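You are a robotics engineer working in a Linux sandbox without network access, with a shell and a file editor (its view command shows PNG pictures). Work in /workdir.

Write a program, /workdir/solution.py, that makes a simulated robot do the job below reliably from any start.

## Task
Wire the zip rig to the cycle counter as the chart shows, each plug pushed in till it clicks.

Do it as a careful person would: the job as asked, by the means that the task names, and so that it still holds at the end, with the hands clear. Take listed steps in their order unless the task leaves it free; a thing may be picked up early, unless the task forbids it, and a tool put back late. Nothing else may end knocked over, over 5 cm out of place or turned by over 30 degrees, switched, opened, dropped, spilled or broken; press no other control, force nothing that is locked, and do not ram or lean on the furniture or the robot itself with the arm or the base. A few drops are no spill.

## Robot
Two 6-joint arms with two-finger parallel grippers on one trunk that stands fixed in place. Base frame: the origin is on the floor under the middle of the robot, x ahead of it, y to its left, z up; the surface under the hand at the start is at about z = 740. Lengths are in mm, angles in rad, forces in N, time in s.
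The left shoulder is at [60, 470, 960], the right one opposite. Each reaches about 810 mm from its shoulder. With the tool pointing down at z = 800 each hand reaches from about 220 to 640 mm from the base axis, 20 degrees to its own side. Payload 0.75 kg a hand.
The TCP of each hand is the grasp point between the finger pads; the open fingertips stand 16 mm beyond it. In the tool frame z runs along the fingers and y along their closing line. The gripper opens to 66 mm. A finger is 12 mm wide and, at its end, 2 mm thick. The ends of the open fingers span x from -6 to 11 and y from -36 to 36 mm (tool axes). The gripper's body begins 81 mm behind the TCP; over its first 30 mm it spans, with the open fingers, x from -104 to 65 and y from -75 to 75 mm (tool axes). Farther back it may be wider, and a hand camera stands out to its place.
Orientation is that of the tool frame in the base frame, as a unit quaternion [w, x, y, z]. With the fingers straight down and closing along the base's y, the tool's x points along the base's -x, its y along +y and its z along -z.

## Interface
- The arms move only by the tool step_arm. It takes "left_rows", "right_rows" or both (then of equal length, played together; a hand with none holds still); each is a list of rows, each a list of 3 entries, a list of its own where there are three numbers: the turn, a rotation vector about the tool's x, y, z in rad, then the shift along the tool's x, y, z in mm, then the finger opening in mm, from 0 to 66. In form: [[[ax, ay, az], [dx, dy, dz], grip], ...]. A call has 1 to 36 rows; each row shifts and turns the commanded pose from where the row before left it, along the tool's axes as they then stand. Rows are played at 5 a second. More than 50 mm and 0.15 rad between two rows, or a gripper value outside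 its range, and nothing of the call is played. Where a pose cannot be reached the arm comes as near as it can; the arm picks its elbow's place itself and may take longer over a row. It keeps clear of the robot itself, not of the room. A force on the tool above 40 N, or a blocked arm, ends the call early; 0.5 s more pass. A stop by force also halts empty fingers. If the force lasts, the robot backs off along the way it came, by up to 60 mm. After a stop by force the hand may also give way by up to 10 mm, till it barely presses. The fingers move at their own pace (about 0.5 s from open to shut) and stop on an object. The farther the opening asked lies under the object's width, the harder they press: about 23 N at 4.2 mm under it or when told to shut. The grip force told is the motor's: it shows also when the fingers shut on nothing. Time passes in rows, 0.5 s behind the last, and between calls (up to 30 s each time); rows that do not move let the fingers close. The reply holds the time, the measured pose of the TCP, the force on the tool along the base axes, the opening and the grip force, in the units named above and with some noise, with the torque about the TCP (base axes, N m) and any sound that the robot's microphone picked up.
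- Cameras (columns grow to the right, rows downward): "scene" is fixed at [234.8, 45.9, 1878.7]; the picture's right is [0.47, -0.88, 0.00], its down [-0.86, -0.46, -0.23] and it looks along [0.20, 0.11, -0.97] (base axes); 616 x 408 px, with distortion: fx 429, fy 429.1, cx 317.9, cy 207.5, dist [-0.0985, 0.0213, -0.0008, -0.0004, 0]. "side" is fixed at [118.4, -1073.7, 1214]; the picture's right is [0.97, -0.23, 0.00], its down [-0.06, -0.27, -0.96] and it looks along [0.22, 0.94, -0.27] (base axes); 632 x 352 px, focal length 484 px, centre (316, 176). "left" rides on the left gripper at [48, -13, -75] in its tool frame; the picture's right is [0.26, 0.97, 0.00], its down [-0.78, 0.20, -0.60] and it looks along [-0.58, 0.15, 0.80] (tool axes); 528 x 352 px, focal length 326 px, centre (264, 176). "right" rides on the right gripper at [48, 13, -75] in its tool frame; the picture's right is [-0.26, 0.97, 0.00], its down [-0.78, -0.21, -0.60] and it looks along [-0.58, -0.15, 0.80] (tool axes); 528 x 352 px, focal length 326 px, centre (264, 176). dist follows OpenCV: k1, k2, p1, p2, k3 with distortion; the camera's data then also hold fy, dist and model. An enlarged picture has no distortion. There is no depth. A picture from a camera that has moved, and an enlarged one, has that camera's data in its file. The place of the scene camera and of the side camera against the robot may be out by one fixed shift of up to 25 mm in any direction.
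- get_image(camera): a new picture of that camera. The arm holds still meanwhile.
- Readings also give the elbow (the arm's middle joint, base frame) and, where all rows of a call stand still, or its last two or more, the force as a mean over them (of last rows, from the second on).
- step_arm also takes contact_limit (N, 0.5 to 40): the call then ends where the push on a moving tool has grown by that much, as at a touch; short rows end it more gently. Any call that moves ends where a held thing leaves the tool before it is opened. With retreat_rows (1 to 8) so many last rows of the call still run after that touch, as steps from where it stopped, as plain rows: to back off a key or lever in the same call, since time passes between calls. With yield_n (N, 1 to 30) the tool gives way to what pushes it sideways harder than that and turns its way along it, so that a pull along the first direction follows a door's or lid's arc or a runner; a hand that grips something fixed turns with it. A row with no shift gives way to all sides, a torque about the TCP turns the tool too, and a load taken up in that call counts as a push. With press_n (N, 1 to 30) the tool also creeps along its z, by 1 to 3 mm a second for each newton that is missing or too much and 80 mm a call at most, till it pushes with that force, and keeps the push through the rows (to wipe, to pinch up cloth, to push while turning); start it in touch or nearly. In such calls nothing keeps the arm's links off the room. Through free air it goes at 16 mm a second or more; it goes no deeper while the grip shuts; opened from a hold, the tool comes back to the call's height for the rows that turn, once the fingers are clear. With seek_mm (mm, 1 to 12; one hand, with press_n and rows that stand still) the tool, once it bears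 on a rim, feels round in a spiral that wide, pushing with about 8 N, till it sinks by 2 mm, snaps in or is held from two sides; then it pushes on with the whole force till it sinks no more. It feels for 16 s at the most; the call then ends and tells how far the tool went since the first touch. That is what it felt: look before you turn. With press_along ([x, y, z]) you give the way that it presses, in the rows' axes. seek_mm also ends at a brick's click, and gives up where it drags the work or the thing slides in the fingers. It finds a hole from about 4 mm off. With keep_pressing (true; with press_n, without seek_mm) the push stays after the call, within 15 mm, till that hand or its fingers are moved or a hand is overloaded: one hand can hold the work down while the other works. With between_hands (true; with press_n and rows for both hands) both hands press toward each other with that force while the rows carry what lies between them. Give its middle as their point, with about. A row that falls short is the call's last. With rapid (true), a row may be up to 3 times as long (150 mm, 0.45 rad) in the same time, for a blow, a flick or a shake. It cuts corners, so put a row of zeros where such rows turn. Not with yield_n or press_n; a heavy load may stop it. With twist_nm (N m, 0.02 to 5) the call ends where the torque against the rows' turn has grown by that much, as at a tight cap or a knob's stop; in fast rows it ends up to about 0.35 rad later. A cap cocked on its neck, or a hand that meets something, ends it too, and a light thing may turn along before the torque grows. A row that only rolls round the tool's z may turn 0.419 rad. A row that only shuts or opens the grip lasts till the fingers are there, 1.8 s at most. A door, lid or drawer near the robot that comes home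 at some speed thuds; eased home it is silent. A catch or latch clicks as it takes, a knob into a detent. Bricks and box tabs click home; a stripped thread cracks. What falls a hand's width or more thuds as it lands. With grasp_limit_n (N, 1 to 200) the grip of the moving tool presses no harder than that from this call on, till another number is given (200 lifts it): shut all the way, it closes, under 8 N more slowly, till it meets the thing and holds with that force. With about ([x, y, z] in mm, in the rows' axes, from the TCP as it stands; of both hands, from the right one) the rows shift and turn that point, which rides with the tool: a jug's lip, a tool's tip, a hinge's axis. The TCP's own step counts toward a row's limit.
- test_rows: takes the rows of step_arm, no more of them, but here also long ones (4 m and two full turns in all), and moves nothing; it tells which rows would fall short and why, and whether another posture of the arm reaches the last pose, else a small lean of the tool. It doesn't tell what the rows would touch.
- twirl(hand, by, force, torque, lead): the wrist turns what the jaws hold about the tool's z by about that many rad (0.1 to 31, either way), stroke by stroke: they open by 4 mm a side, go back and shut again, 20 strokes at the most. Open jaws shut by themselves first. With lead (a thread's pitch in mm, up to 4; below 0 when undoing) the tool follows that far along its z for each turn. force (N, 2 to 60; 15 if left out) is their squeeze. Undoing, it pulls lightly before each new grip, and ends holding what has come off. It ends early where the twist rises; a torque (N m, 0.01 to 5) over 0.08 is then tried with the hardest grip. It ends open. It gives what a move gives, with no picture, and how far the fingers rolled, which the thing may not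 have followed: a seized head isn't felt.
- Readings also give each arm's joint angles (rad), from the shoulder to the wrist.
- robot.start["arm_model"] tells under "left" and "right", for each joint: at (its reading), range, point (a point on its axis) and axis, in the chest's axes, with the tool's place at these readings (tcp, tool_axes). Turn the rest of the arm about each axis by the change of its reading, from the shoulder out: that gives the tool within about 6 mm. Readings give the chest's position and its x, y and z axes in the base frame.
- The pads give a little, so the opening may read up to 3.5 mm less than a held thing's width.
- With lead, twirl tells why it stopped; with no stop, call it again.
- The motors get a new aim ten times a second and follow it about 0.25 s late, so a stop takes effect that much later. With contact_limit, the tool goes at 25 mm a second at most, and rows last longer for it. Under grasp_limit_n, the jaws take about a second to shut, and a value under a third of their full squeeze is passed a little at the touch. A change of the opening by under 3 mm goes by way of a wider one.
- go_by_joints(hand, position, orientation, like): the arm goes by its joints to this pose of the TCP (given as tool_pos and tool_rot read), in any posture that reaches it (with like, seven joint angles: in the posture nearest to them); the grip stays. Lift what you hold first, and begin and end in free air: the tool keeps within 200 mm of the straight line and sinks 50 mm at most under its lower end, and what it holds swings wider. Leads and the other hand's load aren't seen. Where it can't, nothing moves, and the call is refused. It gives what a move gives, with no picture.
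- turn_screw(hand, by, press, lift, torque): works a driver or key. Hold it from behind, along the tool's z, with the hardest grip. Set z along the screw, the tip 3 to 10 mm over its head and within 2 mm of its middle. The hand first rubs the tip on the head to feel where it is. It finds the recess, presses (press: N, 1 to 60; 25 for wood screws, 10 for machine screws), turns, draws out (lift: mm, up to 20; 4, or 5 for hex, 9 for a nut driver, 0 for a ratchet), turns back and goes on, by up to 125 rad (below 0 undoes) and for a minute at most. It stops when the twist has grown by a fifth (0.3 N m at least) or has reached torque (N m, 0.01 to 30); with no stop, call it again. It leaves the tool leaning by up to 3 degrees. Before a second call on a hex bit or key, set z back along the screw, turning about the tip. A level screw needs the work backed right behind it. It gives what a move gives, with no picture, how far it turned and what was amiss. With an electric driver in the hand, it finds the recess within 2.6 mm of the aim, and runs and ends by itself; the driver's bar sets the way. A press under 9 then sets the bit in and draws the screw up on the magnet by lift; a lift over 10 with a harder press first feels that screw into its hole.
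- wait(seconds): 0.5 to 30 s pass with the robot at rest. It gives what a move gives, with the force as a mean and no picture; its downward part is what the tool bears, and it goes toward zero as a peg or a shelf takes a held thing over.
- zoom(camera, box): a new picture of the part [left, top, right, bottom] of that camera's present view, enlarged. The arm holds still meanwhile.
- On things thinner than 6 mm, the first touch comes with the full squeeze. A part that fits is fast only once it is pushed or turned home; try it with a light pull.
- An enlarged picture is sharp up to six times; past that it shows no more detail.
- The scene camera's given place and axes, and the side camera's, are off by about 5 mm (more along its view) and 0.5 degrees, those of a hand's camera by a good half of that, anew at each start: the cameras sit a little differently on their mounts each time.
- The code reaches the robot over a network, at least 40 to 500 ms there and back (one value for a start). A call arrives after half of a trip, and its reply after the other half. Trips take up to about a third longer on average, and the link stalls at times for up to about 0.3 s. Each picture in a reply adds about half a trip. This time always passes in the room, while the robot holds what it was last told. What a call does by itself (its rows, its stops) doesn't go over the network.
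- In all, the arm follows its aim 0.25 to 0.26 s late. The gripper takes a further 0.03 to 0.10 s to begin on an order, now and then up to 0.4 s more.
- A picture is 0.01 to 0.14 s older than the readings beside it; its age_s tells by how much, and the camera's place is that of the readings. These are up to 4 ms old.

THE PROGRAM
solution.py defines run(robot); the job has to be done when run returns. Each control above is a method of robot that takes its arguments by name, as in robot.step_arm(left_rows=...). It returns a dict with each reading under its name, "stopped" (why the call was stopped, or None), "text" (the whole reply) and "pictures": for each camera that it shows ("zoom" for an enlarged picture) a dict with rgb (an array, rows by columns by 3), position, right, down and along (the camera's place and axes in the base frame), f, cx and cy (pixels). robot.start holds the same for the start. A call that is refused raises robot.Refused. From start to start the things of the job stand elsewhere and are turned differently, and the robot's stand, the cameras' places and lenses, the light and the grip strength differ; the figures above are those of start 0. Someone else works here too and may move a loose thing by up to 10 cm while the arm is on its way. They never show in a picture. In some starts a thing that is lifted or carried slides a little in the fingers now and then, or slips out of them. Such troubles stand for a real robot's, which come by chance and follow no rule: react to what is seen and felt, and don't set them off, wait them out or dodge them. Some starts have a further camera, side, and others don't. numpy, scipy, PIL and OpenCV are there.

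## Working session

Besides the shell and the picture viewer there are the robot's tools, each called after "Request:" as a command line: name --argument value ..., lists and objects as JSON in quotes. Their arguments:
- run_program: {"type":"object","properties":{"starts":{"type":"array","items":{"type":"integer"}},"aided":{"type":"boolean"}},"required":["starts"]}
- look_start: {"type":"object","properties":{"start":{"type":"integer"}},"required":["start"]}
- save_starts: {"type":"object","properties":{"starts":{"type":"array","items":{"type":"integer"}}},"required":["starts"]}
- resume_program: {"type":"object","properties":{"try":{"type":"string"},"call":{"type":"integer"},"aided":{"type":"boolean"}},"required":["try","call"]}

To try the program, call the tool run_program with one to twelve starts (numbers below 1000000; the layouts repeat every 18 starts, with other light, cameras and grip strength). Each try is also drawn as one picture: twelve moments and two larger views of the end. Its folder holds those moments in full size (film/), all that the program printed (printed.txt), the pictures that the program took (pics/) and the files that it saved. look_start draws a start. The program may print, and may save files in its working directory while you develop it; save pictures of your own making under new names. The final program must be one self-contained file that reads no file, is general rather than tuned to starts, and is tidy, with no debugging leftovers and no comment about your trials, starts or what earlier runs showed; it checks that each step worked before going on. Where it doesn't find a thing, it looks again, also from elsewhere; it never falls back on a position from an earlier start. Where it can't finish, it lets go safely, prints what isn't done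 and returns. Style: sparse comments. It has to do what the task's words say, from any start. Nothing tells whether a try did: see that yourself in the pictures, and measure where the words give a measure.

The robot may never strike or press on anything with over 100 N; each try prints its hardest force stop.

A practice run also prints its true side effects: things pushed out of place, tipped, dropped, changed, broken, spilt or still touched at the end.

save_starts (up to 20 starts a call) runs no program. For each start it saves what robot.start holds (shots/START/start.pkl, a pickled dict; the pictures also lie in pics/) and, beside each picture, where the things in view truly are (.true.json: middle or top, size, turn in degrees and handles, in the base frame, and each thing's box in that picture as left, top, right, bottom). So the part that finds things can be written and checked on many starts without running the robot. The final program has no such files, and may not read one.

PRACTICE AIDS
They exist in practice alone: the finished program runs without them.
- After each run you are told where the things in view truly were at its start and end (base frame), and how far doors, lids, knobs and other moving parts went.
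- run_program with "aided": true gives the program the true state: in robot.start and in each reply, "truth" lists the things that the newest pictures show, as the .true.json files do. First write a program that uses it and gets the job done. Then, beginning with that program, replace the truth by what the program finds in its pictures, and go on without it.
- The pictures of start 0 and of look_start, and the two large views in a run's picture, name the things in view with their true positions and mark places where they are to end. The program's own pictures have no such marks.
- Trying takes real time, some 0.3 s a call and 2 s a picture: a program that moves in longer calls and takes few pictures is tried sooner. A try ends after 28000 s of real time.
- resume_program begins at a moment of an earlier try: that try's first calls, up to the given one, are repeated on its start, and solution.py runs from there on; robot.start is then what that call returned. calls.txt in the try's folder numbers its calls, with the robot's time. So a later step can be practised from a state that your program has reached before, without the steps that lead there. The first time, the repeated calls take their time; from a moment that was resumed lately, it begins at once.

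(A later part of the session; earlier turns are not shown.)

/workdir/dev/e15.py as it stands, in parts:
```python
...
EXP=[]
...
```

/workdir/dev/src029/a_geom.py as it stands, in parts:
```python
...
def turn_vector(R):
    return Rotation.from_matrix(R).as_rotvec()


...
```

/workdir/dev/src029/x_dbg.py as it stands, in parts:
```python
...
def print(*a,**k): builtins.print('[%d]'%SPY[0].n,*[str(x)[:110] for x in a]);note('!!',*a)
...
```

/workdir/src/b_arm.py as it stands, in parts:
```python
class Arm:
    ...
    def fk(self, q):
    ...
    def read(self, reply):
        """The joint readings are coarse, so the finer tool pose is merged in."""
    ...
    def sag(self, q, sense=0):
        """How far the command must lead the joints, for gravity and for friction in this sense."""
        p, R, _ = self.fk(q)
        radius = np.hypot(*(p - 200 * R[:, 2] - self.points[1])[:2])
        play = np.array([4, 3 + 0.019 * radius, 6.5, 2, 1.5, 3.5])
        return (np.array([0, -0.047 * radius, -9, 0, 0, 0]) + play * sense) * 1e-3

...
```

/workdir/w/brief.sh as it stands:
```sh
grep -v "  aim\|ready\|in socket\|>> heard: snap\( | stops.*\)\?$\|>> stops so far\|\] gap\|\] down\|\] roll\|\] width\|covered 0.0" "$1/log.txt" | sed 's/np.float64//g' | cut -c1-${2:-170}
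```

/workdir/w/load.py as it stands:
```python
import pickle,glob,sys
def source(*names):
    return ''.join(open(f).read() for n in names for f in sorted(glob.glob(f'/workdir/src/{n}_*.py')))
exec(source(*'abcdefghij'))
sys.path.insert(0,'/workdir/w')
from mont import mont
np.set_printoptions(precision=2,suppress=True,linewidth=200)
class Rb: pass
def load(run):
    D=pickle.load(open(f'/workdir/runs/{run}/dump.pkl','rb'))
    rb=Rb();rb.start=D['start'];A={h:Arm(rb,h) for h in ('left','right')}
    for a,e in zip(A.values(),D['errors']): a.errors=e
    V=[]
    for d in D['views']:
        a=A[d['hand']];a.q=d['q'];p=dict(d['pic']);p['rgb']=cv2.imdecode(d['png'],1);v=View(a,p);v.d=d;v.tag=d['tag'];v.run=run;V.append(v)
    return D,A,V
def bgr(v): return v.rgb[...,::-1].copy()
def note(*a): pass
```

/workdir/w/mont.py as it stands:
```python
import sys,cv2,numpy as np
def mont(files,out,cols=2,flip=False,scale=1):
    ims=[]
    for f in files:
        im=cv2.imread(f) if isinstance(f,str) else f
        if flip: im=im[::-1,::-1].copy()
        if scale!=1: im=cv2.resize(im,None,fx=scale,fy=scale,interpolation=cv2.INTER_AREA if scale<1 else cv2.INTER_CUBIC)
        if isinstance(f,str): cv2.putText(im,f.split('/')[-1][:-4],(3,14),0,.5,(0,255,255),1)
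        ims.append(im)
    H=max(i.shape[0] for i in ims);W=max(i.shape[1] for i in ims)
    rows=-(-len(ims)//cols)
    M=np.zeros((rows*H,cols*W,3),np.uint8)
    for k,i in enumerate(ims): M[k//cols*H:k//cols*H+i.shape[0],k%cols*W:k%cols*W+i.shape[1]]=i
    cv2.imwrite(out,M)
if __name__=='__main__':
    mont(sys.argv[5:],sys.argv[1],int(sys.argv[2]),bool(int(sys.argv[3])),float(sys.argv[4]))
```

```bash
cd /workdir; awk -F'[][]' '$2>=113 && $2<=218' runs/030_start113/log.txt | sed 's/np.float64//g' | cut -c1-170
```

```text
[113] roll -35 2.98 1
[116] covered 0.0
[116] hold 0.96 [ 0.4 -1.1  0.7] [0.  0.2 0.8] ring [-0.  -0.5  0.1]
[121]   ready [0.9 0.8 0.1] [-7.5  9.9  4.3] [0.9 1.  1.1 0.1 0.4 0.9]
[122]   aim 5.0 f 0 -> 2.5 off [ 0.  -1.6 -0.3] [-0.1 -0.  -0.4] F [-11.7  13.    4.9] w 12.8
[123]   aim 5.5 f 0 -> 3.5 off [ 0.  -0.8 -0.4] [ 0.2 -0.1 -0.3] F [-10.3  13.1   4.5] w 12.8
[124]   aim 6.5 f 2 -> 5.3 off [-0.1 -0.7 -0.1] [ 0.4 -0.4 -0. ] F [-10.6  10.2   2.7] w 12.8
[125]   aim 8.3 f 4 -> 7.2 off [-0.  -0.7  0.1] [ 0.1 -0.4 -0.2] F [-15.5  10.1   1.5] w 12.8
[126]   aim 10.2 f 2 -> 9.9 off [-0.  -1.   0.1] [ 0.1 -0.4 -0.1] F [-14.4  11.6   2.8] w 12.7
[127]   aim 12.9 f 2 -> 11.5 off [-0.  -0.8 -0.2] [ 0.  -0.2 -0. ] F [-15.4  12.2   3.9] w 12.7
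[128]   aim 14.5 f 4 -> 15.4 off [-0.  -0.6  0.2] [ 0.2 -0.4 -0.3] F [-15.8   8.9   2.1] w 12.7
[129]   aim 18.4 f 4 -> 17.8 off [ 0.  -0.7  0.3] [ 0.3 -0.2 -0.4] F [-20.9  11.7   3.2] w 12.7
[130]   aim 20.8 f 4 -> 18.8 off [ 0.  -0.7  0. ] [ 0.2 -0.1 -0.3] F [-19.6  12.2   5.2] w 12.7
[131]   aim 21.8 f 6 -> 19.5 off [ 0.  -0.7  0. ] [ 0.1 -0.  -0.3] F [-21.9  10.5   3.2] w 12.7
[132]   aim 22.5 f 8 -> 20.6 off [-0.  -0.8  0.1] [-0.  -0.2 -0.2] F [-23.8   6.7   6.2] w 12.7
[133]   >> stopped in row 2 (left hand): the arm was blocked; the commanded pose is now the measured one
[133] EXP left [525.1 -74.5 780. ] -35 {'base': 0.8, 'lead': 3, 'integ': 0.4, 'mid': (0.4), 'n': 7, 'F': 25.5, 'f': 10.0, 'd': 22.7, 'stop': 1, 'click': 0}
[134]   aim 19.7 f -0 -> 22.1 off [-0.1 -0.6  0.5] [-0.2 -0.4  0.1] F [ 20.4 -21.8 -14.2] w 12.7
[135]   aim 22.1 f 0 -> 22.1 off [-0.  -0.4  0.6] [-0.2 -0.3 -0. ] F [-1.9  2.2 -9. ] w 12.7
[135] EXP withdraw it sticks in the socket
[136]   aim 19.1 f -0 -> 22.0 off [-0.1 -0.1  1. ] [ 0.  -0.4  0.1] F [ 16.4 -18.3 -14.2] w 12.7
[137]   aim 19.0 f -2 -> 22.0 off [-0.1 -0.4  1.1] [-0.3 -0.2  0.6] F [ 20.1 -18.2 -15.3] w 12.7
[138]   aim 19.0 f -4 -> 21.9 off [-0.1 -0.3  1.3] [-0.3 -0.2  0.5] F [ 19.9 -15.4 -15.2] w 12.7
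[139]   aim 18.9 f -6 -> 21.5 off [-0.1 -0.1  1.5] [-0.4  0.1  0.6] F [ 13.6  -7.3 -14.7] w 12.7
[140]   aim 18.5 f -8 -> 21.3 off [-0.1 -0.1  1.6] [-0.5  0.2  0.9] F [ 26.4 -17.8 -14.2] w 12.7
[141]   aim 21.3 f 0 -> 21.1 off [-0.   0.2  1.9] [-0.1  0.   0.3] F [-6.   5.8 -7.2] w 12.7
[141] EXP withdraw it sticks in the socket
[142]   aim 18.1 f -0 -> 21.1 off [-0.1  0.   1.6] [ 0.  -0.4  0.4] F [ 18.5 -19.3 -13.3] w 12.7
[143]   aim 18.1 f -2 -> 21.1 off [-0.1  0.   1.7] [-0.3 -0.2  0.5] F [ 15.4 -13.7 -12.5] w 12.7
[144]   aim 18.1 f -4 -> 21.0 off [-0.1  0.1  1.7] [-0.3 -0.2  0.6] F [ 19.6 -14.8 -13.4] w 12.7
[145]   aim 18.0 f -6 -> 20.8 off [-0.1  0.2  1.9] [-0.5  0.1  0.7] F [ 12.4  -5.1 -13.6] w 12.7
[146]   aim 17.8 f -8 -> 20.6 off [-0.   0.1  2.1] [-0.7  0.4  0.7] F [ 16.8  -7.9 -12.3] w 12.7
[147]   aim 17.6 f -10 -> 20.2 off [-0.1  0.   2.1] [-0.5  0.3  0.8] F [ 19.4  -6.9 -12.3] w 12.7
[148]   aim 17.2 f -12 -> 20.1 off [-0.   0.3  2.1] [-0.6  0.5  1. ] F [ 30.8 -16.2 -14.7] w 12.7
[149]   aim 20.1 f 0 -> 19.2 off [-0.   0.1  2.4] [-0.1  0.1  0.2] F [-4.9  5.5 -5.9] w 12.7
[149] EXP withdraw it sticks in the socket
[151]   >> stopped in row 3 (left hand): the force on the tool passed its limit at 46 N (the readings are from after the stop); the commanded pose is now the measured one
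[151] !! Parking: stopped in row 3 (left hand): the force on the tool passed its limit at 46 N (the readings are from after the stop); the commanded pose is now the measu
[153]   >> stopped in row 4 (left hand): the force on the tool passed its limit at 40 N (the readings are from after the stop); the commanded pose is now the measured one
[153] !! Parking: stopped in row 4 (left hand): the force on the tool passed its limit at 40 N (the readings are from after the stop); the commanded pose is now the measu
[156] swing left [-0. -0.  0. -0. -0.  0.] None 238.7
[156] roll -35 2.95 1
[159] !! orange plug: it isn't seen in the fingers
[165] == 3 orange [ 498.7 -277.4  746.7] -87 [ 525.  -119.5  780. ]
[166] swing left [ 0. -0. -0.  0. -0. -0.] None 258.6
[172] grip right 0 [30.  0.] True 1.31 clutter 0.0 False
[173] pre 1.0 [ 452.1 -326.1  746.7] [-0.5  0.1 -0.1] -0.75
[175] gap 214.92
[176] down [ 0.3 -1.  -1.2] [6.9 5.1 6.6]
[177] width 12.8
[178] roll 10 2.17 1
[181] covered 0.0
[181] hold 1.0 [ 1.7  0.6 -1. ] [ 0.  -0.7 -0.5] ring [ 0.   0.2 -0.7]
[186]   ready [-0.1 -0.6 -1.5] [ 9.2 15.  -5.8] [ 1.   0.9  1.1 -0.5  0.7  1.3]
[187]   aim 5.0 f 0 -> 2.9 off [0.  0.4 0.7] [0.4 0.1 0.2] F [ -8.9 -12.8   3.2] w 12.7
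[188]   aim 5.9 f 0 -> 3.2 off [0.  0.4 0.5] [0.3 0.1 0.2] F [ -9.2 -12.    3.1] w 12.7
[189]   aim 6.2 f 2 -> 5.7 off [-0.1  0.5  0.4] [-0.2 -0.4  0.2] F [-10.4 -11.1   1.5] w 12.7
[190]   aim 8.7 f 4 -> 9.8 off [-0.1  0.2 -0.1] [-0.5 -0.7  0.8] F [-13.  -11.2   1.2] w 12.7
[191]   aim 11.3 f 2 -> 11.0 off [-0.1  0.5 -0.2] [-0.3 -0.6  0.6] F [-10.  -10.6   1. ] w 12.7
[192]   aim 12.5 f 2 -> 11.1 off [-0.1  0.6 -0.2] [-0.2 -0.6  0.5] F [-9.7 -7.9  1.2] w 12.7
[193]   aim 12.6 f 4 -> 12.3 off [-0.1  0.2 -0.1] [-0.4 -0.7  0.9] F [-7.5 -4.4  1.7] w 12.7
[194]   aim 13.8 f 4 -> 13.3 off [-0.1  0.2 -0.4] [-0.4 -0.8  0.9] F [-14.6 -11.5   1.6] w 12.7
[195]   aim 14.8 f 4 -> 14.2 off [-0.1  0.3 -0.3] [-0.3 -0.8  0.8] F [-13.6 -11.2   1.7] w 12.7
[196]   aim 15.7 f 6 -> 15.6 off [-0.2  0.2 -0.2] [-0.4 -0.9  1.1] F [-13.5  -7.7   0.2] w 12.7
[197]   aim 17.1 f 6 -> 16.2 off [-0.2 -0.  -0.4] [-0.6 -1.   1.2] F [-16.  -11.4  -0.7] w 12.7
[198]   aim 17.7 f 8 -> 17.3 off [-0.2 -0.  -0.5] [-0.7 -1.3  1.4] F [-16.7  -9.4   0.3] w 12.7
[199]   aim 18.8 f 8 -> 17.7 off [-0.2  0.1 -0.5] [-1.  -1.3  1.2] F [-21.1 -14.2   2.4] w 12.7
[200]   aim 19.2 f 10 -> 18.0 off [-0.2  0.1 -0.5] [-1.2 -1.3  1.4] F [-20.9  -8.5   2.2] w 12.7
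[201]   aim 19.5 f 12 -> 19.0 off [-0.3 -0.  -0.8] [-1.3 -1.6  1.5] F [-13.2   5.2   0. ] w 12.7
[202]   aim 20.5 f 12 -> 19.1 off [-0.3 -0.  -0.8] [-1.4 -1.7  1.6] F [-20.8  -5.3   2. ] w 12.7
[203]   aim 20.6 f 14 -> 19.5 off [-0.3 -0.  -1. ] [-1.6 -1.9  1.8] F [-26.8 -10.5   2. ] w 12.7
[204]   >> stopped in row 2 (right hand): the arm was blocked; the commanded pose is now the measured one
[204] EXP right [525.3  15.5 780. ] 10 {'base': 0, 'lead': 1.5, 'integ': 0, 'mid': (0.0), 'n': 13, 'F': 28.9, 'f': 16.0, 'd': 21.5, 'stop': 1, 'click': 0}
[205]   aim 18.5 f -0 -> 21.2 off [-0.1  0.1  1.3] [ 0.6 -0.5  0.3] F [ 19.6  25.2 -16.8] w 12.7
[206]   aim 21.2 f 0 -> 21.1 off [0.  0.1 1.9] [ 1.2  0.2 -0.1] F [  1.2   0.6 -13. ] w 12.7
[206] EXP withdraw it sticks in the socket
[207]   aim 18.1 f -0 -> 21.0 off [-0.  -0.   1.8] [ 1.1 -0.1 -0.2] F [ 19.5  25.4 -14.9] w 12.7
[208]   aim 21.0 f 0 -> 21.1 off [ 0.  -0.1  2. ] [ 1.2  0.1 -0.1] F [ -1.6  -2.2 -12.4] w 12.7
[208] EXP withdraw it sticks in the socket
[209]   aim 18.1 f -0 -> 21.0 off [-0.  -0.1  1.8] [ 1.2  0.  -0.3] F [ 18.5  22.1 -15. ] w 12.7
[210]   aim 18.0 f -2 -> 20.9 off [-0.1 -0.2  1.8] [ 1.3 -0.2 -0.3] F [ 21.2  21.4 -17.1] w 12.7
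[211]   aim 20.9 f 0 -> 20.8 off [ 0.  -0.3  2.5] [ 1.2  0.2 -0.2] F [ -5.4 -10.6 -14. ] w 12.7
[211] EXP withdraw it sticks in the socket
[213]   >> stopped in row 3 (right hand): the force on the tool passed its limit at 48 N (the readings are from after the stop); the commanded pose is now the measured on
[213] !! Parking: stopped in row 3 (right hand): the force on the tool passed its limit at 48 N (the readings are from after the stop); the commanded pose is now the meas
[215]   >> stopped in row 4 (right hand): the force on the tool passed its limit at 48 N (the readings are from after the stop); the commanded pose is now the measured on
[215] !! Parking: stopped in row 4 (right hand): the force on the tool passed its limit at 48 N (the readings are from after the stop); the commanded pose is now the meas
[217]   >> stopped in row 4 (right hand): the force on the tool passed its limit at 48 N (the readings are from after the stop); the commanded pose is now the measured on
[217] !! Parking: stopped in row 4 (right hand): the force on the tool passed its limit at 48 N (the readings are from after the stop); the commanded pose is now the meas
[217] !! orange plug: the right hand doesn't get back to its side
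```

```bash
cd /workdir; cat > w/s5.py <<'E'
exec(open('/workdir/w/load.py').read())
rows=[]
for run in ('030_start113','030_start118','030_start107'):
    D,A,V=load(run);E=pickle.load(open(f'/workdir/runs/{run}/exp.pkl','rb'))
    for e in E:
        a=A[e['arm']]
        for k,s in enumerate(e['rec']):
            p,R,_=a.fk(s['q']);pc,Rc,_=a.fk(s['cmd'])
            rows.append((np.linalg.norm(p-pc),np.linalg.norm(turn_vector(R.T@Rc)),(s['cmd']-s['q']),run,e['arm'],e['stop'] and k==len(e['rec'])-1,s['f'],s['d'],s['F'],s['T']))
rows.sort(key=lambda r:-r[0])
for r in rows[:25]: print('%.1f %.3f'%r[:2],np.round(r[2]*1000),*r[3:7],round(r[7],1),r[8],r[9])
E
python3 w/s5.py; grep -h -B3 "blocked" runs/02[569]*/log.txt | grep -v '!!' | cut -c1-130 | head -60
```

```text
176.8 0.255 [-237.  -20.  -46.  -61.  -40.    5.] 030_start118 right 0 26.0 22.2 [-14.8   2.3   2.4] [-0.07  0.45  0.  ]
163.9 0.238 [-219.  -20.  -42.  -58.  -38.    5.] 030_start118 right 0 24.0 22.1 [-20.5  -8.    2.8] [ 0.19 -0.16 -0.2 ]
151.1 0.219 [-202.  -20.  -38.  -52.  -37.    1.] 030_start118 right 0 22.0 21.9 [-3.1  9.7  2.3] [-0.23  0.24 -0.17]
138.3 0.200 [-185.  -20.  -35.  -42.  -37.   -4.] 030_start118 right 0 20.0 21.8 [-3.2  5.7  0. ] [-0.07  0.33  0.04]
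125.6 0.184 [-167.  -18.  -34.  -42.  -33.    1.] 030_start118 right 0 18.0 21.6 [-15.1 -10.3   0.1] [ 0.14  0.   -0.15]
113.1 0.164 [-150.  -17.  -34.  -36.  -27.   -2.] 030_start118 right 0 16.0 21.7 [-4.3 -0.8  0. ] [-0.06  0.2  -0.05]
99.8 0.148 [-131.  -19.  -30.  -34.  -24.    3.] 030_start118 right 0 14.0 21.9 [-23.4  -3.2   2.5] [-0.1   0.54  0.08]
95.7 0.130 [-127.  -13.  -33.  -36.  -17.   -9.] 030_start118 right True 10.0 22.7 [-15.4   1.8   2.9] [-0.1   0.79 -0.18]
94.0 0.135 [-128.  -12.  -25.  -18.  -16.   -1.] 030_start113 left True 8.0 20.6 [-23.8   6.7   6.2] [ 0.18  0.37 -0.17]
91.3 0.122 [-123.  -20.  -35.  -52.   -9.   -8.] 030_start113 right True 14.0 19.5 [-26.8 -10.5   2. ] [ 0.06  0.69 -0.37]
87.4 0.130 [-115.  -18.  -28.  -26.  -20.    1.] 030_start118 right 0 12.0 21.4 [-27.7 -13.1   2.5] [ 0.34  0.08 -0.08]
87.0 0.125 [-118.  -10.  -31.  -38.   -1.   19.] 030_start107 right 0 8.0 23.9 [-21.1  -8.1   3.5] [0.07 0.21 0.03]
86.5 0.129 [-113.  -20.  -25.  -30.  -22.    2.] 030_start118 right 0 12.0 21.1 [-27.4 -11.7   2.5] [0.26 0.19 0.  ]
86.2 0.121 [-117.  -15.  -21.  -32.   -5.   13.] 030_start107 right 0 8.0 27.9 [-22.5  -8.5   3.4] [0.07 0.18 0.06]
82.9 0.116 [-112.  -14.  -30.  -49.  -17.    3.] 030_start107 right 0 10.0 23.0 [-27.5 -13.9   5.5] [-0.21  0.72 -0.43]
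82.8 0.113 [-113.  -13.  -31.  -44.  -15.   -2.] 030_start107 right 0 10.0 25.1 [-30.6 -16.7   5. ] [ 0.12  0.51 -0.24]
80.1 0.108 [-108.  -20.  -33.  -43.   -8.   -7.] 030_start113 right False 12.0 19.1 [-20.8  -5.3   2. ] [-0.02  0.62 -0.22]
79.2 0.107 [-106.  -22.  -27.  -46.  -10.   -5.] 030_start113 right False 12.0 19.0 [-13.2   5.2   0. ] [-0.18  0.72 -0.21]
79.1 0.112 [-104.  -13.  -26.  -32.  -23.   -6.] 030_start118 right False 8.0 21.0 [-14.1   1.9   4.1] [-0.14  0.62 -0.17]
77.6 0.104 [-104.  -13.  -35.  -13.   -6.  -13.] 030_start107 right 0 12.0 24.0 [-18.5  -8.2   4.8] [-0.26  0.62 -0.15]
74.4 0.114 [-96. -18. -24. -25. -18.   4.] 030_start118 right 0 10.0 20.0 [-23.3 -10.3   3.8] [-0.03  0.13  0.05]
73.5 0.106 [-97. -11. -29. -19. -15.  -2.] 030_start107 left 0 8.0 24.8 [-21.5  10.8   4.1] [-0.14  0.34  0.02]
72.8 0.107 [-98. -11. -24. -10. -16.  -3.] 030_start113 left False 6.0 19.5 [-21.9  10.5   3.2] [ 0.08  0.26 -0.36]
72.2 0.099 [-97. -13. -28. -13.  -8.  -6.] 030_start118 left 0 6.0 21.4 [-20.   11.3   4.8] [0.01 0.39 0.01]
72.0 0.100 [-97. -15. -25. -13. -10.  -3.] 030_start118 left 0 6.0 24.8 [-22.2  12.    4.2] [ 0.02  0.17 -0.03]
[803] spot [285.   46.7 747. ] -40.0
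[805]   >> stops so far: 3, the hardest at 40 N
[806]   >> stops so far: 3, the hardest at 40 N
[807]   >> stops so far: 4, the hardest at 40 N | stopped in row 7 (left hand): the arm was blocked; the commanded pose is now the
[809]   >> stops so far: 5, the hardest at 40 N | stopped in row 9 (left hand): the arm was blocked; the commanded pose is now the
--
[1]   >> stopped in row 23 (right hand): the arm was blocked; the commanded pose is now the measured one
--
[313]   aim 23.8 f 8 -> 21.0 off [-0.1 -1.1 -1.4] [-1.3 -0.3  0.2] F [-20.7 -17.4   7.5] w 13.0
[314]   aim 24.0 f 10 -> 22.7 off [-0.2 -1.1 -1.6] [-1.4 -0.7  0.3] F [-15.9  -8.6   7.3] w 13.0
[315]   aim 25.7 f 12 -> 24.5 off [-0.2 -1.5 -1.7] [-1.3 -1.   0.4] F [-19.   -6.4   6.1] w 13.0
[316]   >> stopped in row 2 (right hand): the arm was blocked; the commanded pose is now the measured one
--
[321]   aim 30.2 f 8 -> 28.6 off [-0.1 -1.6  0.3] [-1.  -0.3  0.1] F [-14.2  -6.8   0.5] w 13.1
[322]   aim 30.6 f 10 -> 28.9 off [-0.1 -1.7  0.4] [-1.1 -0.4  0.3] F [-19.  -10.    1.1] w 13.1
[323]   aim 30.9 f 12 -> 29.7 off [-0.1 -2.2  0.1] [-1.6 -0.6  0.5] F [-20.9 -12.4   1.4] w 13.1
[324]   >> stopped in row 2 (right hand): the arm was blocked; the commanded pose is now the measured one
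--
[405]   aim 21.7 f 10 -> 18.8 off [-0.   0.4 -2.1] [-1.1 -0.3  0.7] F [-26.1 -15.1   5.9] w 13.0
[406]   aim 21.8 f 12 -> 19.0 off [-0.   0.4 -2.4] [-1.3 -0.5  0.9] F [-23.9  -9.5   7.1] w 13.0
[407]   aim 22.0 f 14 -> 19.3 off [-0.1  0.4 -2.5] [-1.5 -0.9  1.1] F [-22.2  -4.3   6.6] w 13.0
[408]   >> stopped in row 2 (right hand): the arm was blocked; the commanded pose is now the measured one
--
[436]   aim 23.4 f 12 -> 21.3 off [-0.1 -0.  -0.6] [-1.5 -0.9  0.8] F [-29.5 -17.1   5.8] w 13.0
[437]   aim 24.3 f 12 -> 21.8 off [-0.2  0.  -0.6] [-1.5 -1.   0.8] F [-28.3 -15.7   4.6] w 13.0
[438]   aim 24.8 f 14 -> 23.5 off [-0.2  0.1 -0.7] [-1.5 -1.4  1.1] F [-26.9 -11.3   5.3] w 13.0
[439]   >> stopped in row 2 (right hand): the arm was blocked; the commanded pose is now the measured one
--
[399]   aim 25.0 f 10 -> 23.9 off [-0.   0.6  0.1] [-1.  -0.5  1. ] F [-22.8 -12.7   5.5] w 12.8
[400]   aim 26.9 f 12 -> 24.7 off [-0.   0.6 -0. ] [-1.2 -0.8  1.3] F [-25.6 -11.8   5. ] w 12.8
[401]   aim 27.7 f 14 -> 26.0 off [-0.1  0.5 -0.3] [-1.3 -1.2  1.5] F [-24.9 -10.2   4.6] w 12.8
[402]   >> heard: snap | stopped in row 2 (right hand): the arm was blocked; the commanded pose is now the measured one
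```

```bash
cd /workdir; cat > w/s6.py <<'E'
exec(open('/workdir/w/load.py').read())
np.set_printoptions(precision=1,suppress=True,linewidth=200)
for run,pick in (('030_start118',[-1,-2,8]),('030_start113',[0,1]),('030_start107',[5,11])):
    D,A,V=load(run);E=pickle.load(open(f'/workdir/runs/{run}/exp.pkl','rb'))
    for i in pick:
        e=E[i];a=A[e['arm']];print(run,e['arm'],e['mouth'],{k:e[k] for k in ('base','lead','integ','mid','stop')},e['rec'][0]['q'].round(2))
        for s in e['rec']:
            p,R,J=a.fk(s['q']);tau=-J.T@np.r_[s['F'],s['T']*1000]/1000
            print('  f%2.0f d%.1f'%(s['f'],s['d']),'Kdq',(s['cmd']-s['q']-a.sag(s['q']))*a.STIFFNESS/1000,'tau',tau,'err',(s['q']-s['ref'])*1000,s['F'])
E
python3 w/s6.py
```

```text
030_start118 right [519.3  64.6 780. ] {'base': 0, 'lead': 1.5, 'integ': 0.4, 'mid': np.float64(0.4), 'stop': 0} [0.9 1.  1.  0.1 0.6 0.8]
  f 2 d8.2 Kdq [-1.6  4.1 -2.  -0.1 -0.3 -0. ] tau [-1.6  0.2 -0.3 -0.5 -0.5 -0.2] err [  3.1   1.    0.3 -12.2  -6.    8.6] [-2.8  0.4  1.2]
  f 2 d9.4 Kdq [-1.7  5.3 -4.6  0.   0.1 -0.1] tau [-2.5 -1.9 -4.4 -0.3 -2.8  0. ] err [  3.   -0.5   4.1 -12.9  -9.2   6. ] [-14.2 -11.7   1.5]
  f 2 d10.6 Kdq [-1.7  4.1 -1.5  0.1 -0.5 -0.1] tau [-2.3 -1.9 -4.3 -0.2 -2.8  0.1] err [  2.1   3.1  -7.3 -11.3   6.2   6.9] [-13.5 -11.6   1.4]
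  f 2 d11.0 Kdq [-1.8  3.6 -0.3  0.1 -0.8 -0.2] tau [-2.6 -1.5 -4.2 -0.3 -2.8  0.1] err [  2.    5.2 -12.1  -9.9  10.8   6.9] [-14.6 -12.1   2.1]
  f 4 d12.7 Kdq [-2.7  2.6 -0.2 -0.2 -0.9  0.1] tau [-3.7 -1.3 -2.7 -0.6 -1.9 -0. ] err [ 0.   1.4 -1.7  1.6  0.  -9.9] [-10.7  -4.5   0.8]
  f 4 d13.3 Kdq [-2.7  3.7 -2.3 -0.3 -0.7  0.2] tau [-4.3 -1.5 -4.3 -0.6 -3.1 -0. ] err [ -0.9   1.4  -1.2   7.   -0.4 -12.6] [-16.5 -10.3   2.5]
  f 6 d15.0 Kdq [-3.8  3.1 -3.1 -0.4 -0.5  0.2] tau [-5.1 -1.5 -2.4 -0.8 -1.8  0. ] err [  0.7  -1.1   6.4   0.2 -11.   -8.2] [-10.3  -1.3   0.2]
  f 6 d15.8 Kdq [-3.9  4.6 -6.5 -0.4  0.   0.2] tau [-4.6 -2.6 -4.8 -0.7 -3.1  0. ] err [  1.   -1.6   8.2  -0.4 -13.7  -7.3] [-17.  -10.3   0.6]
  f 8 d17.7 Kdq [-5.   3.2 -4.6 -0.3 -0.5  0.1] tau [-6.2 -1.8 -4.3 -1.1 -3.2 -0.1] err [  2.8  -1.3   4.9 -14.7  -7.3   2.7] [-18.   -7.8   2.1]
  f 8 d19.1 Kdq [-5.1  4.  -6.4 -0.2 -0.2  0.1] tau [-5.9 -2.4 -5.6 -0.8 -3.8  0. ] err [  2.9  -1.    4.7 -15.3  -7.3   4.9] [-21.9 -12.9   2.2]
  f 8 d19.4 Kdq [-5.3  4.5 -7.1 -0.2 -0.3  0. ] tau [-6.8 -1.9 -5.6 -0.9 -4.   0. ] err [  2.3   1.1  -1.4 -12.3  -0.3   4.3] [-24.4 -13.7   3.4]
  f10 d20.0 Kdq [-6.2  3.4 -5.2 -0.4 -1.   0.1] tau [-7.8 -1.4 -4.9 -1.2 -3.8 -0. ] err [ 0.5  2.6 -6.6 -4.   7.2 -1. ] [-23.3 -10.3   3.8]
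  f12 d21.1 Kdq [-7.3  2.7 -5.3 -0.5 -1.2  0. ] tau [-9.2 -2.7 -6.2 -1.6 -4.4 -0.2] err [ 1.5  1.1 -1.8 -8.2  1.   2.2] [-27.4 -11.7   2.5]
  f12 d21.4 Kdq [-7.4  3.5 -6.5 -0.4 -1.1  0. ] tau [-8.7 -2.8 -6.4 -1.5 -4.5 -0.2] err [ 1.6  1.4 -2.5 -8.8  1.8  1.7] [-27.7 -13.1   2.5]
  f14 d21.9 Kdq [-8.5  3.2 -7.1 -0.5 -1.3  0.1] tau [-10.9  -1.7  -4.3  -2.   -3.5  -0.2] err [ 1.6  0.4 -0.3 -8.4 -0.9 -1.1] [-23.4  -3.2   2.5]
  f16 d21.7 Kdq [-9.8  3.7 -8.6 -0.6 -1.5 -0. ] tau [-1.9 -0.8 -1.1 -0.4 -0.8 -0.1] err [  2.6   0.7  -1.2 -13.8  -0.3   4. ] [-4.3 -0.8  0. ]
  f18 d21.6 Kdq [-10.9   3.3  -8.6  -0.7  -1.8   0. ] tau [-3.3 -2.8 -4.6 -0.5 -2.9 -0.2] err [  2.4   0.9  -1.8 -13.4   0.9  -0.4] [-15.1 -10.3   0.1]
  f20 d21.8 Kdq [-12.    2.8  -8.8  -0.7  -2.1  -0.1] tau [-4.2  0.1  0.3 -0.9 -0.1 -0.1] err [  3.6   0.8  -0.9 -19.4  -1.2   5.1] [-3.2  5.7  0. ]
  f22 d21.9 Kdq [-13.1   2.6  -9.9  -0.8  -2.1   0. ] tau [-5.7  2.1  2.  -1.1  0.6 -0.2] err [  2.8   0.3   1.6 -12.7  -5.1  -2.1] [-3.1  9.7  2.3]
  f24 d22.1 Kdq [-14.3   2.7 -11.3  -0.9  -2.1   0.1] tau [-7.  -1.1 -3.9 -1.1 -2.9 -0.1] err [  2.8  -0.3   3.4 -12.6  -7.2  -5.3] [-20.5  -8.    2.8]
  f26 d22.2 Kdq [-15.4   2.8 -12.5  -1.   -2.2   0.1] tau [-8.8 -0.1 -1.6 -1.7 -1.7 -0.2] err [  3.2  -0.4   3.6 -15.4  -7.1  -3. ] [-14.8   2.3   2.4]
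030_start118 right [519.3  64.6 780. ] {'base': 0.4, 'lead': 3, 'integ': 0, 'mid': np.float64(0.0), 'stop': 1} [ 0.9  1.   0.9 -0.1  0.6  1. ]
  f 2 d11.1 Kdq [-1.9  5.9 -6.1 -0.1  0.2  0. ] tau [-2.2 -1.2 -4.2 -0.5 -2.9 -0. ] err [ -0.3  -2.   10.    0.2 -14.4 -11.8] [-15.1 -13.5   3. ]
  f 2 d12.3 Kdq [-2.   7.4 -7.5 -0.2 -0.   0. ] tau [-3.3 -1.  -4.3 -0.7 -3.  -0. ] err [ -1.3  -0.    2.8   6.3  -4.7 -16.5] [-17.1 -13.2   3.5]
  f 4 d16.1 Kdq [-3.5  5.  -5.  -0.2 -0.2  0. ] tau [-4.  -0.3 -1.9 -0.8 -1.4  0. ] err [  1.3  -2.1  10.   -9.3 -12.8  -8.4] [-10.3  -3.5   2.2]
  f 4 d18.6 Kdq [-3.6  5.3 -5.1 -0.1 -0.5 -0.1] tau [-4.6 -1.4 -5.  -0.9 -3.5 -0.1] err [  2.1   1.    2.3 -11.2  -4.5  -2.3] [-21.1 -14.8   3.7]
  f 4 d19.7 Kdq [-3.8  5.9 -5.8 -0.1 -0.6 -0.2] tau [-4.1 -1.5 -5.6 -0.9 -4.  -0.2] err [  2.2   3.9  -4.6 -10.2   2.5  -0.3] [-23.  -18.    4.5]
  f 6 d20.1 Kdq [-5.2  6.  -6.2 -0.4 -1.  -0.1] tau [-6.8 -0.  -3.2 -1.5 -2.7 -0.2] err [  1.4   5.4  -8.8  -5.9   7.8 -11.7] [-19.4  -7.6   4.8]
  f 8 d21.0 Kdq [-6.7  5.4 -5.8 -0.5 -1.3 -0.1] tau [-8.1  1.1 -0.9 -1.9 -1.2 -0.3] err [  2.2   4.8  -8.1 -10.5   7.8  -8.8] [-14.1   1.9   4.1]
  f10 d22.7 Kdq [-8.3  5.6 -8.  -0.6 -0.9 -0.1] tau [-8.7  0.  -1.6 -2.2 -1.5 -0.4] err [  4.1   1.5   2.  -20.9  -4.6  -4.5] [-15.4   1.8   2.9]
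030_start118 left [520.9 -70.4 780. ] {'base': 0, 'lead': 3, 'integ': 0, 'mid': np.float64(0.0), 'stop': 0} [ 1.   1.   1.  -0.4  0.4  1.3]
  f 2 d10.5 Kdq [-1.3  6.3 -5.5  0.1  0.2 -0.1] tau [-0.3 -0.3 -2.4 -0.2 -1.6  0. ] err [  1.3  -0.4   1.5 -11.7  -0.6   2.1] [-7.6  9.4  2.7]
  f 2 d11.8 Kdq [-1.3  7.8 -7.7 -0.1  0.3 -0. ] tau [-1.2 -0.4 -3.8 -0.3 -2.2 -0. ] err [-0.4 -0.7  1.3  0.3  0.1 -9.4] [-13.4  15.    3.9]
  f 4 d15.4 Kdq [-2.2  5.7 -4.8 -0.3 -0.   0.2] tau [-1.   0.2 -2.5 -0.2 -1.5  0.1] err [ -0.3  -1.2   2.4  -2.   -0.4 -11.4] [-9.9 11.2  3.8]
  f 4 d17.3 Kdq [-2.4  6.5 -5.3 -0.3 -0.4  0. ] tau [-1.7 -0.6 -3.9 -0.4 -2.3 -0.1] err [  0.1   0.6  -3.9   0.3   8.3 -11.1] [-14.3  14.8   3.7]
  f 6 d19.2 Kdq [-3.5  6.4 -6.3 -0.2 -0.5 -0. ] tau [-3.  -0.1 -4.5 -0.8 -2.7 -0.3] err [  1.2   0.7  -2.6 -10.4   8.5  -6.2] [-19.4  17.8   5.8]
  f 8 d20.2 Kdq [-4.7  7.5 -9.8 -0.2 -0.2 -0.1] tau [-5.   0.3 -3.9 -0.9 -2.5 -0.1] err [  1.7  -0.7   2.4 -19.    3.6  -8.1] [-19.5  13.4   6.3]
  f10 d24.6 Kdq [-5.7  4.6 -6.8 -0.2 -0.2 -0.1] tau [-5.6 -0.6 -3.9 -1.1 -2.2 -0.2] err [  4.   -2.2  10.  -39.8  -6.7   9.5] [-18.6  10.8   4.4]
030_start113 left [525.1 -74.5 780. ] {'base': 0.8, 'lead': 3, 'integ': 0.4, 'mid': np.float64(0.4), 'stop': 1} [0.9 1.  1.  0.1 0.4 0.9]
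  f 2 d9.9 Kdq [-2.2  6.2 -4.3  0.1 -0.1 -0.2] tau [-2.9 -1.1 -3.9 -0.2 -2.4  0. ] err [  2.4   1.4  -1.9 -11.5  -3.2   7.4] [-14.4  11.6   2.8]
  f 2 d11.5 Kdq [-2.3  6.8 -5.7  0.1  0.  -0.2] tau [-3.1 -0.5 -3.7 -0.3 -2.4 -0. ] err [ 1.8  2.  -2.4 -7.8 -2.2  5.6] [-15.4  12.2   3.9]
  f 4 d15.4 Kdq [-4.1  4.4 -1.7  0.  -0.7 -0.1] tau [-4.8 -1.4 -3.8 -0.5 -2.4  0.1] err [  1.8   1.1  -2.8 -10.4   0.8   2.4] [-15.8   8.9   2.1]
  f 4 d17.8 Kdq [-4.3  5.4 -2.9 -0.  -0.7 -0.1] tau [-6.2 -1.5 -4.8 -0.7 -3.1  0. ] err [ 0.8  2.3 -6.7 -2.9  6.  -5.3] [-20.9  11.7   3.2]
  f 4 d18.8 Kdq [-4.4  6.2 -4.4  0.  -0.7 -0.1] tau [-5.5 -0.5 -4.2 -0.6 -3.1  0.1] err [ 1.   3.  -7.1 -4.4  5.9 -1.5] [-19.6  12.2   5.2]
  f 6 d19.5 Kdq [-6.4  6.1 -5.  -0.2 -0.9 -0. ] tau [-7.6 -1.9 -5.1 -0.8 -3.5  0.2] err [ 0.2  2.6 -5.7  2.4  4.2 -6.4] [-21.9  10.5   3.2]
  f 8 d20.6 Kdq [-8.3  5.7 -5.4 -0.3 -0.9 -0. ] tau [-10.    0.4  -3.5  -1.2  -3.   -0. ] err [ 0.8  1.1 -1.2  0.5 -2.7 -4.6] [-23.8   6.7   6.2]
030_start113 right [525.3  15.5 780. ] {'base': 0, 'lead': 1.5, 'integ': 0, 'mid': np.float64(0.0), 'stop': 1} [ 1.   1.   1.  -0.5  0.8  1.3]
  f 2 d11.0 Kdq [-1.7  2.4 -1.5  0.1 -0.2 -0.1] tau [-0.5 -1.8 -3.8 -0.5 -2.3  0.1] err [  2.7  -0.6   5.1 -14.3  -6.9   1.4] [-10.  -10.6   1. ]
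  f 2 d11.1 Kdq [-1.8  3.5 -3.5  0.1 -0.  -0.2] tau [-1.5 -1.2 -3.  -0.6 -1.7  0.1] err [  2.7  -0.9   5.8 -14.7  -7.8   3.1] [-9.7 -7.9  1.2]
  f 4 d12.3 Kdq [-2.6  3.  -3.4 -0.2 -0.   0. ] tau [-1.8 -0.5 -2.  -0.7 -1.3 -0. ] err [  2.1  -2.9  10.  -15.  -11.3  -3.4] [-7.5 -4.4  1.7]
  f 4 d13.3 Kdq [-2.7  3.3 -4.6 -0.1  0.1 -0. ] tau [-2.3 -2.  -4.6 -1.2 -2.7 -0.1] err [  2.6  -3.2  12.4 -19.3 -13.8  -0.7] [-14.6 -11.5   1.6]
  f 4 d14.2 Kdq [-2.7  3.6 -4.9 -0.1  0.2 -0.1] tau [-2.  -1.8 -4.2 -1.1 -2.5 -0. ] err [  2.9  -3.5  12.8 -20.  -14.7   2.3] [-13.6 -11.2   1.7]
  f 6 d15.6 Kdq [-3.7  3.3 -5.2 -0.3  0.1 -0. ] tau [-3.4 -2.3 -4.  -1.3 -2.  -0. ] err [  2.9  -4.4  14.8 -21.7 -16.   -1.5] [-13.5  -7.7   0.2]
  f 6 d16.2 Kdq [-3.7  4.1 -6.8 -0.3  0.2 -0. ] tau [-3.1 -3.6 -5.6 -1.4 -2.8  0.1] err [  3.1  -4.5  15.9 -23.6 -16.5  -2.4] [-16.  -11.4  -0.7]
  f 8 d17.3 Kdq [-4.7  3.7 -7.5 -0.4  0.2 -0.1] tau [-4.3 -2.8 -4.9 -1.8 -2.4 -0. ] err [  4.4  -5.3  19.2 -31.4 -19.1   0.8] [-16.7  -9.4   0.3]
  f 8 d17.7 Kdq [-4.9  2.7 -5.5 -0.4 -0.4 -0.1] tau [-4.3 -2.5 -5.9 -1.8 -3.3 -0. ] err [  6.1  -1.   10.2 -33.7  -8.2   2.2] [-21.1 -14.2   2.4]
  f10 d18.0 Kdq [-5.9  2.6 -6.1 -0.6 -0.5 -0.1] tau [-6.4 -2.  -4.7 -2.3 -2.5 -0.3] err [  6.2  -0.9  10.1 -34.1  -8.   -1.8] [-20.9  -8.5   2.2]
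  f12 d19.0 Kdq [-6.9  1.7 -6.1 -0.7 -0.6 -0.1] tau [-8.5 -1.1 -1.5 -2.3 -0.1 -0.2] err [  7.4  -1.1  12.9 -41.7 -10.3   2.2] [-13.2   5.2   0. ]
  f12 d19.1 Kdq [-7.   2.7 -8.  -0.7 -0.5 -0.1] tau [-7.7 -1.8 -4.2 -2.5 -2.1 -0.3] err [  7.7  -1.3  13.6 -43.2 -11.    1.1] [-20.8  -5.3   2. ]
  f14 d19.5 Kdq [-8.   2.4 -8.8 -0.8 -0.5 -0.1] tau [-8.2 -3.1 -6.4 -3.1 -3.3 -0.4] err [  8.8  -1.7  16.3 -50.2 -13.2   2.8] [-26.8 -10.5   2. ]
030_start107 right [512.9  69.2 780. ] {'base': 0, 'lead': 1.5, 'integ': 0, 'mid': np.float64(0.0), 'stop': 0} [ 0.9  1.   1.1 -0.4  0.3  1.4]
  f 2 d7.7 Kdq [-1.3  5.  -2.7 -0.1 -0.3  0. ] tau [-0.9  0.2 -2.6 -0.2 -1.3 -0. ] err [ -0.9   2.9  -8.5  20.   11.  -18.8] [ -9.7 -10.7   3.5]
  f 4 d10.9 Kdq [-2.2  3.2 -1.6 -0.1 -0.3 -0. ] tau [-1.9  0.  -1.  -0.3 -0.5  0. ] err [ 0.7  2.3 -3.5 -1.7  6.  -3.3] [-5.  -2.   1.5]
  f 4 d12.1 Kdq [-2.3  5.2 -5.3 -0.1  0.1 -0.1] tau [-2.  -0.5 -3.4 -0.4 -1.7 -0.1] err [ -0.7   1.5  -1.2   6.2   2.1 -11.4] [-12.4 -11.2   3.1]
  f 4 d12.7 Kdq [-2.3  5.8 -6.  -0.1  0.1 -0. ] tau [-1.9 -0.1 -3.6 -0.4 -1.8 -0.1] err [ -1.4   1.2  -1.7  12.1   3.2 -15.6] [-13.7 -13.3   4.1]
  f 6 d16.1 Kdq [-3.3  3.1 -2.8 -0.  -0.3 -0. ] tau [-1.9 -0.1 -3.1 -0.4 -1.5 -0. ] err [  1.3   1.6   0.2 -14.    3.8  -0.9] [-12.  -11.2   3.6]
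  f 6 d18.7 Kdq [-3.4  3.3 -2.8 -0.1 -0.4 -0.1] tau [-3.1 -0.1 -3.9 -0.6 -2.  -0.2] err [ 1.   2.8 -3.  -7.5  7.1 -1.3] [-16.5 -13.6   4.6]
  f 6 d19.0 Kdq [-3.5  5.4 -6.1 -0.1 -0.2 -0.1] tau [-3.3 -0.3 -3.6 -0.6 -1.8 -0.2] err [  0.1   2.3  -3.6   1.5   7.7 -11.2] [-15.6 -11.9   4. ]
  f 8 d20.5 Kdq [-4.5  4.3 -4.5 -0.3 -0.7 -0. ] tau [-5.5  0.7 -2.6 -1.  -1.5 -0.4] err [ -0.2   2.   -4.3   2.2  12.7 -12.8] [-16.5  -7.1   5.4]
  f 8 d20.8 Kdq [-4.6  5.3 -6.2 -0.2 -0.6 -0.1] tau [-3.2  0.6 -4.2 -0.6 -2.4 -0.2] err [  0.    2.4  -4.7   1.   13.  -16. ] [-19.5 -16.9   6.8]
  f10 d22.3 Kdq [-5.6  4.5 -5.7 -0.2 -0.8 -0.1] tau [-5.4 -0.3 -2.6 -0.9 -1.3 -0.3] err [  1.    1.   -1.8 -11.   12.9  -7.2] [-14.2  -4.8   3.3]
  f10 d22.8 Kdq [-5.7  5.5 -7.9 -0.1 -0.6 -0.2] tau [-4.8 -0.3 -4.  -0.9 -2.2 -0.3] err [  1.2   0.7   0.1 -15.1  10.2  -4. ] [-18.5 -11.4   4.9]
  f12 d24.0 Kdq [-6.8  5.1 -9.  -0.2 -0.3 -0.2] tau [-6.3 -0.1 -3.5 -1.1 -1.8 -0.3] err [  1.1  -0.4   5.5 -21.4   2.4  -1.6] [-18.5  -8.2   4.8]
030_start107 right [512.9  69.2 780. ] {'base': 0.8, 'lead': 3, 'integ': 0, 'mid': np.float64(0.0), 'stop': 0} [ 1.   1.   1.1 -0.5  0.3  1.4]
  f 2 d9.8 Kdq [-2.   4.9 -3.2  0.   0.2 -0.1] tau [-1.6 -0.8 -3.1 -0.4 -1.3 -0. ] err [ -0.9  -1.6   8.8  -8.7 -11.4   2.8] [-10.4 -10.1   2.1]
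  f 2 d10.5 Kdq [-2.1  6.8 -6.2  0.   0.3 -0. ] tau [-2.4 -0.9 -3.4 -0.4 -1.4 -0. ] err [ -2.   -1.5   7.8   2.2  -9.9 -10.8] [-12.  -10.2   2.1]
  f 4 d13.1 Kdq [-3.9  5.4 -4.6 -0.1  0.1  0. ] tau [-2.8 -0.1 -2.6 -0.5 -1.1 -0. ] err [ -1.   -2.7  10.6 -10.7  -9.   -2.4] [-11.2  -8.2   3. ]
  f 4 d16.3 Kdq [-3.9  4.8 -3.6 -0.1  0.   0. ] tau [-3.7 -0.3 -3.  -0.6 -1.2 -0. ] err [-1.1 -2.2 10.1 -9.  -9.8 -1.2] [-13.6  -9.1   3.1]
  f 4 d19.1 Kdq [-3.9  4.9 -3.7 -0.2 -0.1  0. ] tau [-3.6 -0.4 -3.2 -0.6 -1.3 -0.1] err [-1.1 -1.6  8.5 -6.5 -6.8 -3.7] [-14.1  -9.7   3.1]
  f 4 d20.5 Kdq [-4.   5.8 -4.5 -0.3 -0.2  0.1] tau [-4.1  0.1 -3.9 -0.7 -1.8 -0.1] err [ -1.8  -0.5   4.2   5.5  -2.1 -14.2] [-18.2 -13.4   5.1]
  f 6 d21.8 Kdq [-5.9  6.1 -5.6 -0.4 -0.4  0.2] tau [-6.2  0.2 -3.6 -0.9 -1.7 -0.1] err [ -2.5  -1.8   6.3   7.4  -0.3 -23.1] [-19.8 -10.2   5.3]
  f 8 d23.9 Kdq [-7.7  6.5 -7.6 -0.6 -0.   0.3] tau [-8.  -0.7 -3.9 -1.1 -1.4 -0.1] err [ -3.8  -5.2  15.    5.3  -9.6 -24.1] [-21.1  -8.1   3.5]
  f 8 d27.9 Kdq [-7.6  4.3 -4.2 -0.5 -0.3  0.2] tau [-8.6 -1.  -4.2 -1.1 -1.5 -0.1] err [-1.8 -3.7 13.5 -8.1 -9.1 -8.3] [-22.5  -8.5   3.4]
```

```bash
cd /workdir; awk -F'[][]' '$2>=1015 && $2<=1030' runs/030_start118/log.txt | sed 's/np.float64//g' | cut -c1-220; cat > w/s7.py <<'E'
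exec(open('/workdir/w/load.py').read())
R=[];groups={}
for run in ('030_start118','030_start107'):
    D,A,V=load(run);E=pickle.load(open(f'/workdir/runs/{run}/exp.pkl','rb'))
    for e in E:
        a=A[e['arm']];S=[s for s in e['rec'] if s['d']>19]
        if len(S)<2 or e['stop'] or e['d']<24: continue
        g=groups.setdefault((run,e['arm'],round(e['mouth'][1])),len(groups))
        tb=max(abs((s['cmd']-s['q'])[0])*65 for s in S)
        R.append([g,e['base'],e['mid'],e['lead']==3,e['integ']>0,e['F'],np.mean([np.linalg.norm(s['F']) for s in S]),np.mean([-s['F'][0] for s in S]),tb,np.mean([np.degrees(np.linalg.norm(s['rot'])) for s in S]),e['n']])
R=np.array(R,float);Xm=np.c_[np.eye(len(groups))[R[:,0].astype(int)],R[:,1]/.8,R[:,2]/.4,R[:,3:5]]
for k,n in enumerate(('Fmax','Fmean','Fx','base torque','rot','steps')):
    co,res,*_=np.linalg.lstsq(Xm,R[:,5+k],rcond=None);sd=np.sqrt(res[0]/(len(R)-Xm.shape[1])*np.diag(np.linalg.inv(Xm.T@Xm)))
    print(n,'groups',co[:-4],'base.8 mid lead3 integ',co[-4:],'+-',sd[-4:])
E
python3 w/s7.py
```

```text
[1015]   aim 21.5 f 12 -> 21.1 off [-0.   0.1 -0.3] [-0.3 -0.3  0.2] F [-27.4 -11.7   2.5] w 12.9
[1016]   aim 22.6 f 12 -> 21.4 off [-0.   0.2 -0.3] [-0.3 -0.3  0.2] F [-27.7 -13.1   2.5] w 12.9
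[1017]   aim 22.9 f 14 -> 21.9 off [-0.   0.1 -0.2] [-0.3 -0.4  0.3] F [-23.4  -3.2   2.5] w 12.9
[1018]   aim 23.4 f 16 -> 21.7 off [-0.1  0.3 -0.2] [-0.4 -0.5  0.2] F [-4.3 -0.8  0. ] w 12.9
[1019]   aim 23.2 f 18 -> 21.6 off [-0.1  0.2 -0.2] [-0.5 -0.6  0.4] F [-15.1 -10.3   0.1] w 12.9
[1020]   aim 23.1 f 20 -> 21.8 off [-0.1  0.3 -0.3] [-0.5 -0.7  0.4] F [-3.2  5.7  0. ] w 12.9
[1021]   aim 23.3 f 22 -> 21.9 off [-0.1  0.4 -0.5] [-0.4 -0.7  0.5] F [-3.1  9.7  2.3] w 12.9
[1022]   aim 23.4 f 24 -> 22.1 off [-0.1  0.3 -0.6] [-0.4 -0.8  0.6] F [-20.5  -8.    2.8] w 12.9
[1023]   aim 23.6 f 26 -> 22.2 off [-0.1  0.3 -0.6] [-0.4 -0.9  0.6] F [-14.8   2.3   2.4] w 12.9
[1024]   aim 22.2 f 0 -> 4.5 off [ 0.4  5.6 -4.8] [-0.7  1.5  0.6] F [15.7  2.  -1.3] w 13.3
[1024] EXP right [519.3  64.6 780. ] 30 {'base': 0, 'lead': 1.5, 'integ': 0.4, 'mid': (0.4), 'n': 21, 'F': 30.7, 'f': 26.0, 'd': 22.2, 'stop': 0, 'click': 0}
[1026] covered 0.0
[1026] hold 0.99 [-0.2 -0.4  0.8] [ 0.1 -9.1 -0.8] ring [-0.   0.4 -0. ]
[1026] !! red plug: it sits badly in the fingers
[1029]   >> right hand out of reach, approached as far as the arm can: row 1 (row 1: the arm would meet the robot's body; short by 14.0 mm and 0.017 rad)
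[1029] !! Laying it down: the right hand fell short of its aim
Fmax groups [26.72 21.08 28.5  25.97 28.21] base.8 mid lead3 integ [-0.02  0.55 -0.1  -0.86] +- [0.59 0.53 0.48 0.48]
Fmean groups [24.   19.12 25.42 22.64 24.99] base.8 mid lead3 integ [-0.13  0.38 -0.36 -0.98] +- [0.64 0.58 0.52 0.52]
Fx groups [19.16 17.19 21.26 17.98 20.31] base.8 mid lead3 integ [ 0.47  0.1  -0.46 -1.22] +- [0.51 0.46 0.42 0.42]
base torque groups [5.34 2.43 5.98 5.34 5.19] base.8 mid lead3 integ [ 0.87 -0.31 -0.22 -0.75] +- [0.26 0.24 0.21 0.22]
rot groups [1.27 1.1  1.21 1.1  1.5 ] base.8 mid lead3 integ [-0.33 -0.09 -0.03 -0.54] +- [0.09 0.08 0.07 0.07]
steps groups [11.   11.59 11.29 11.11 10.5 ] base.8 mid lead3 integ [-1.26  0.08 -3.12 -0.56] +- [0.4  0.36 0.32 0.33]
```

```bash
cd /workdir; cat > w/s8.py <<'E'
import re,glob,numpy as np
for f in sorted(glob.glob('runs/02[78]*/log.txt')):
    R={}
    for l in open(f):
        if '] EXP ' in l and '{' in l:
            arm=l.split()[2];r=eval(l[l.index('{'):]);R.setdefault((arm,r['var']),[]).append([r['F'],r['f'],r['n'],r['d'],r['stop'],r['rim']])
    for k,v in sorted(R.items()):
        v=np.array(v);ok=v[:,3]>18
        print(f[5:15],k,len(v),ok.sum(),'F',v[ok,0].mean().round(1),v[ok,0].max(),'f',v[ok,1].mean().round(1),'n',v[ok,2].mean().round(1),'stops',v[:,4].sum())
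E
python3 w/s8.py
```

```text
/workdir/w/s8.py:9: RuntimeWarning: Mean of empty slice.
  print(f[5:15],k,len(v),ok.sum(),'F',v[ok,0].mean().round(1),v[ok,0].max(),'f',v[ok,1].mean().round(1),'n',v[ok,2].mean().round(1),'stops',v[:,4].sum())
numpy/_core/_methods.py:144: RuntimeWarning: invalid value encountered in scalar divide
  ret = ret.dtype.type(ret / rcount)
Traceback (most recent call last):
  File "/workdir/w/s8.py", line 9, in <module>
    print(f[5:15],k,len(v),ok.sum(),'F',v[ok,0].mean().round(1),v[ok,0].max(),'f',v[ok,1].mean().round(1),'n',v[ok,2].mean().round(1),'stops',v[:,4].sum())
                                                                ~~~~~~~~~~~^^
ValueError: zero-size array to reduction operation maximum which has no identity
```

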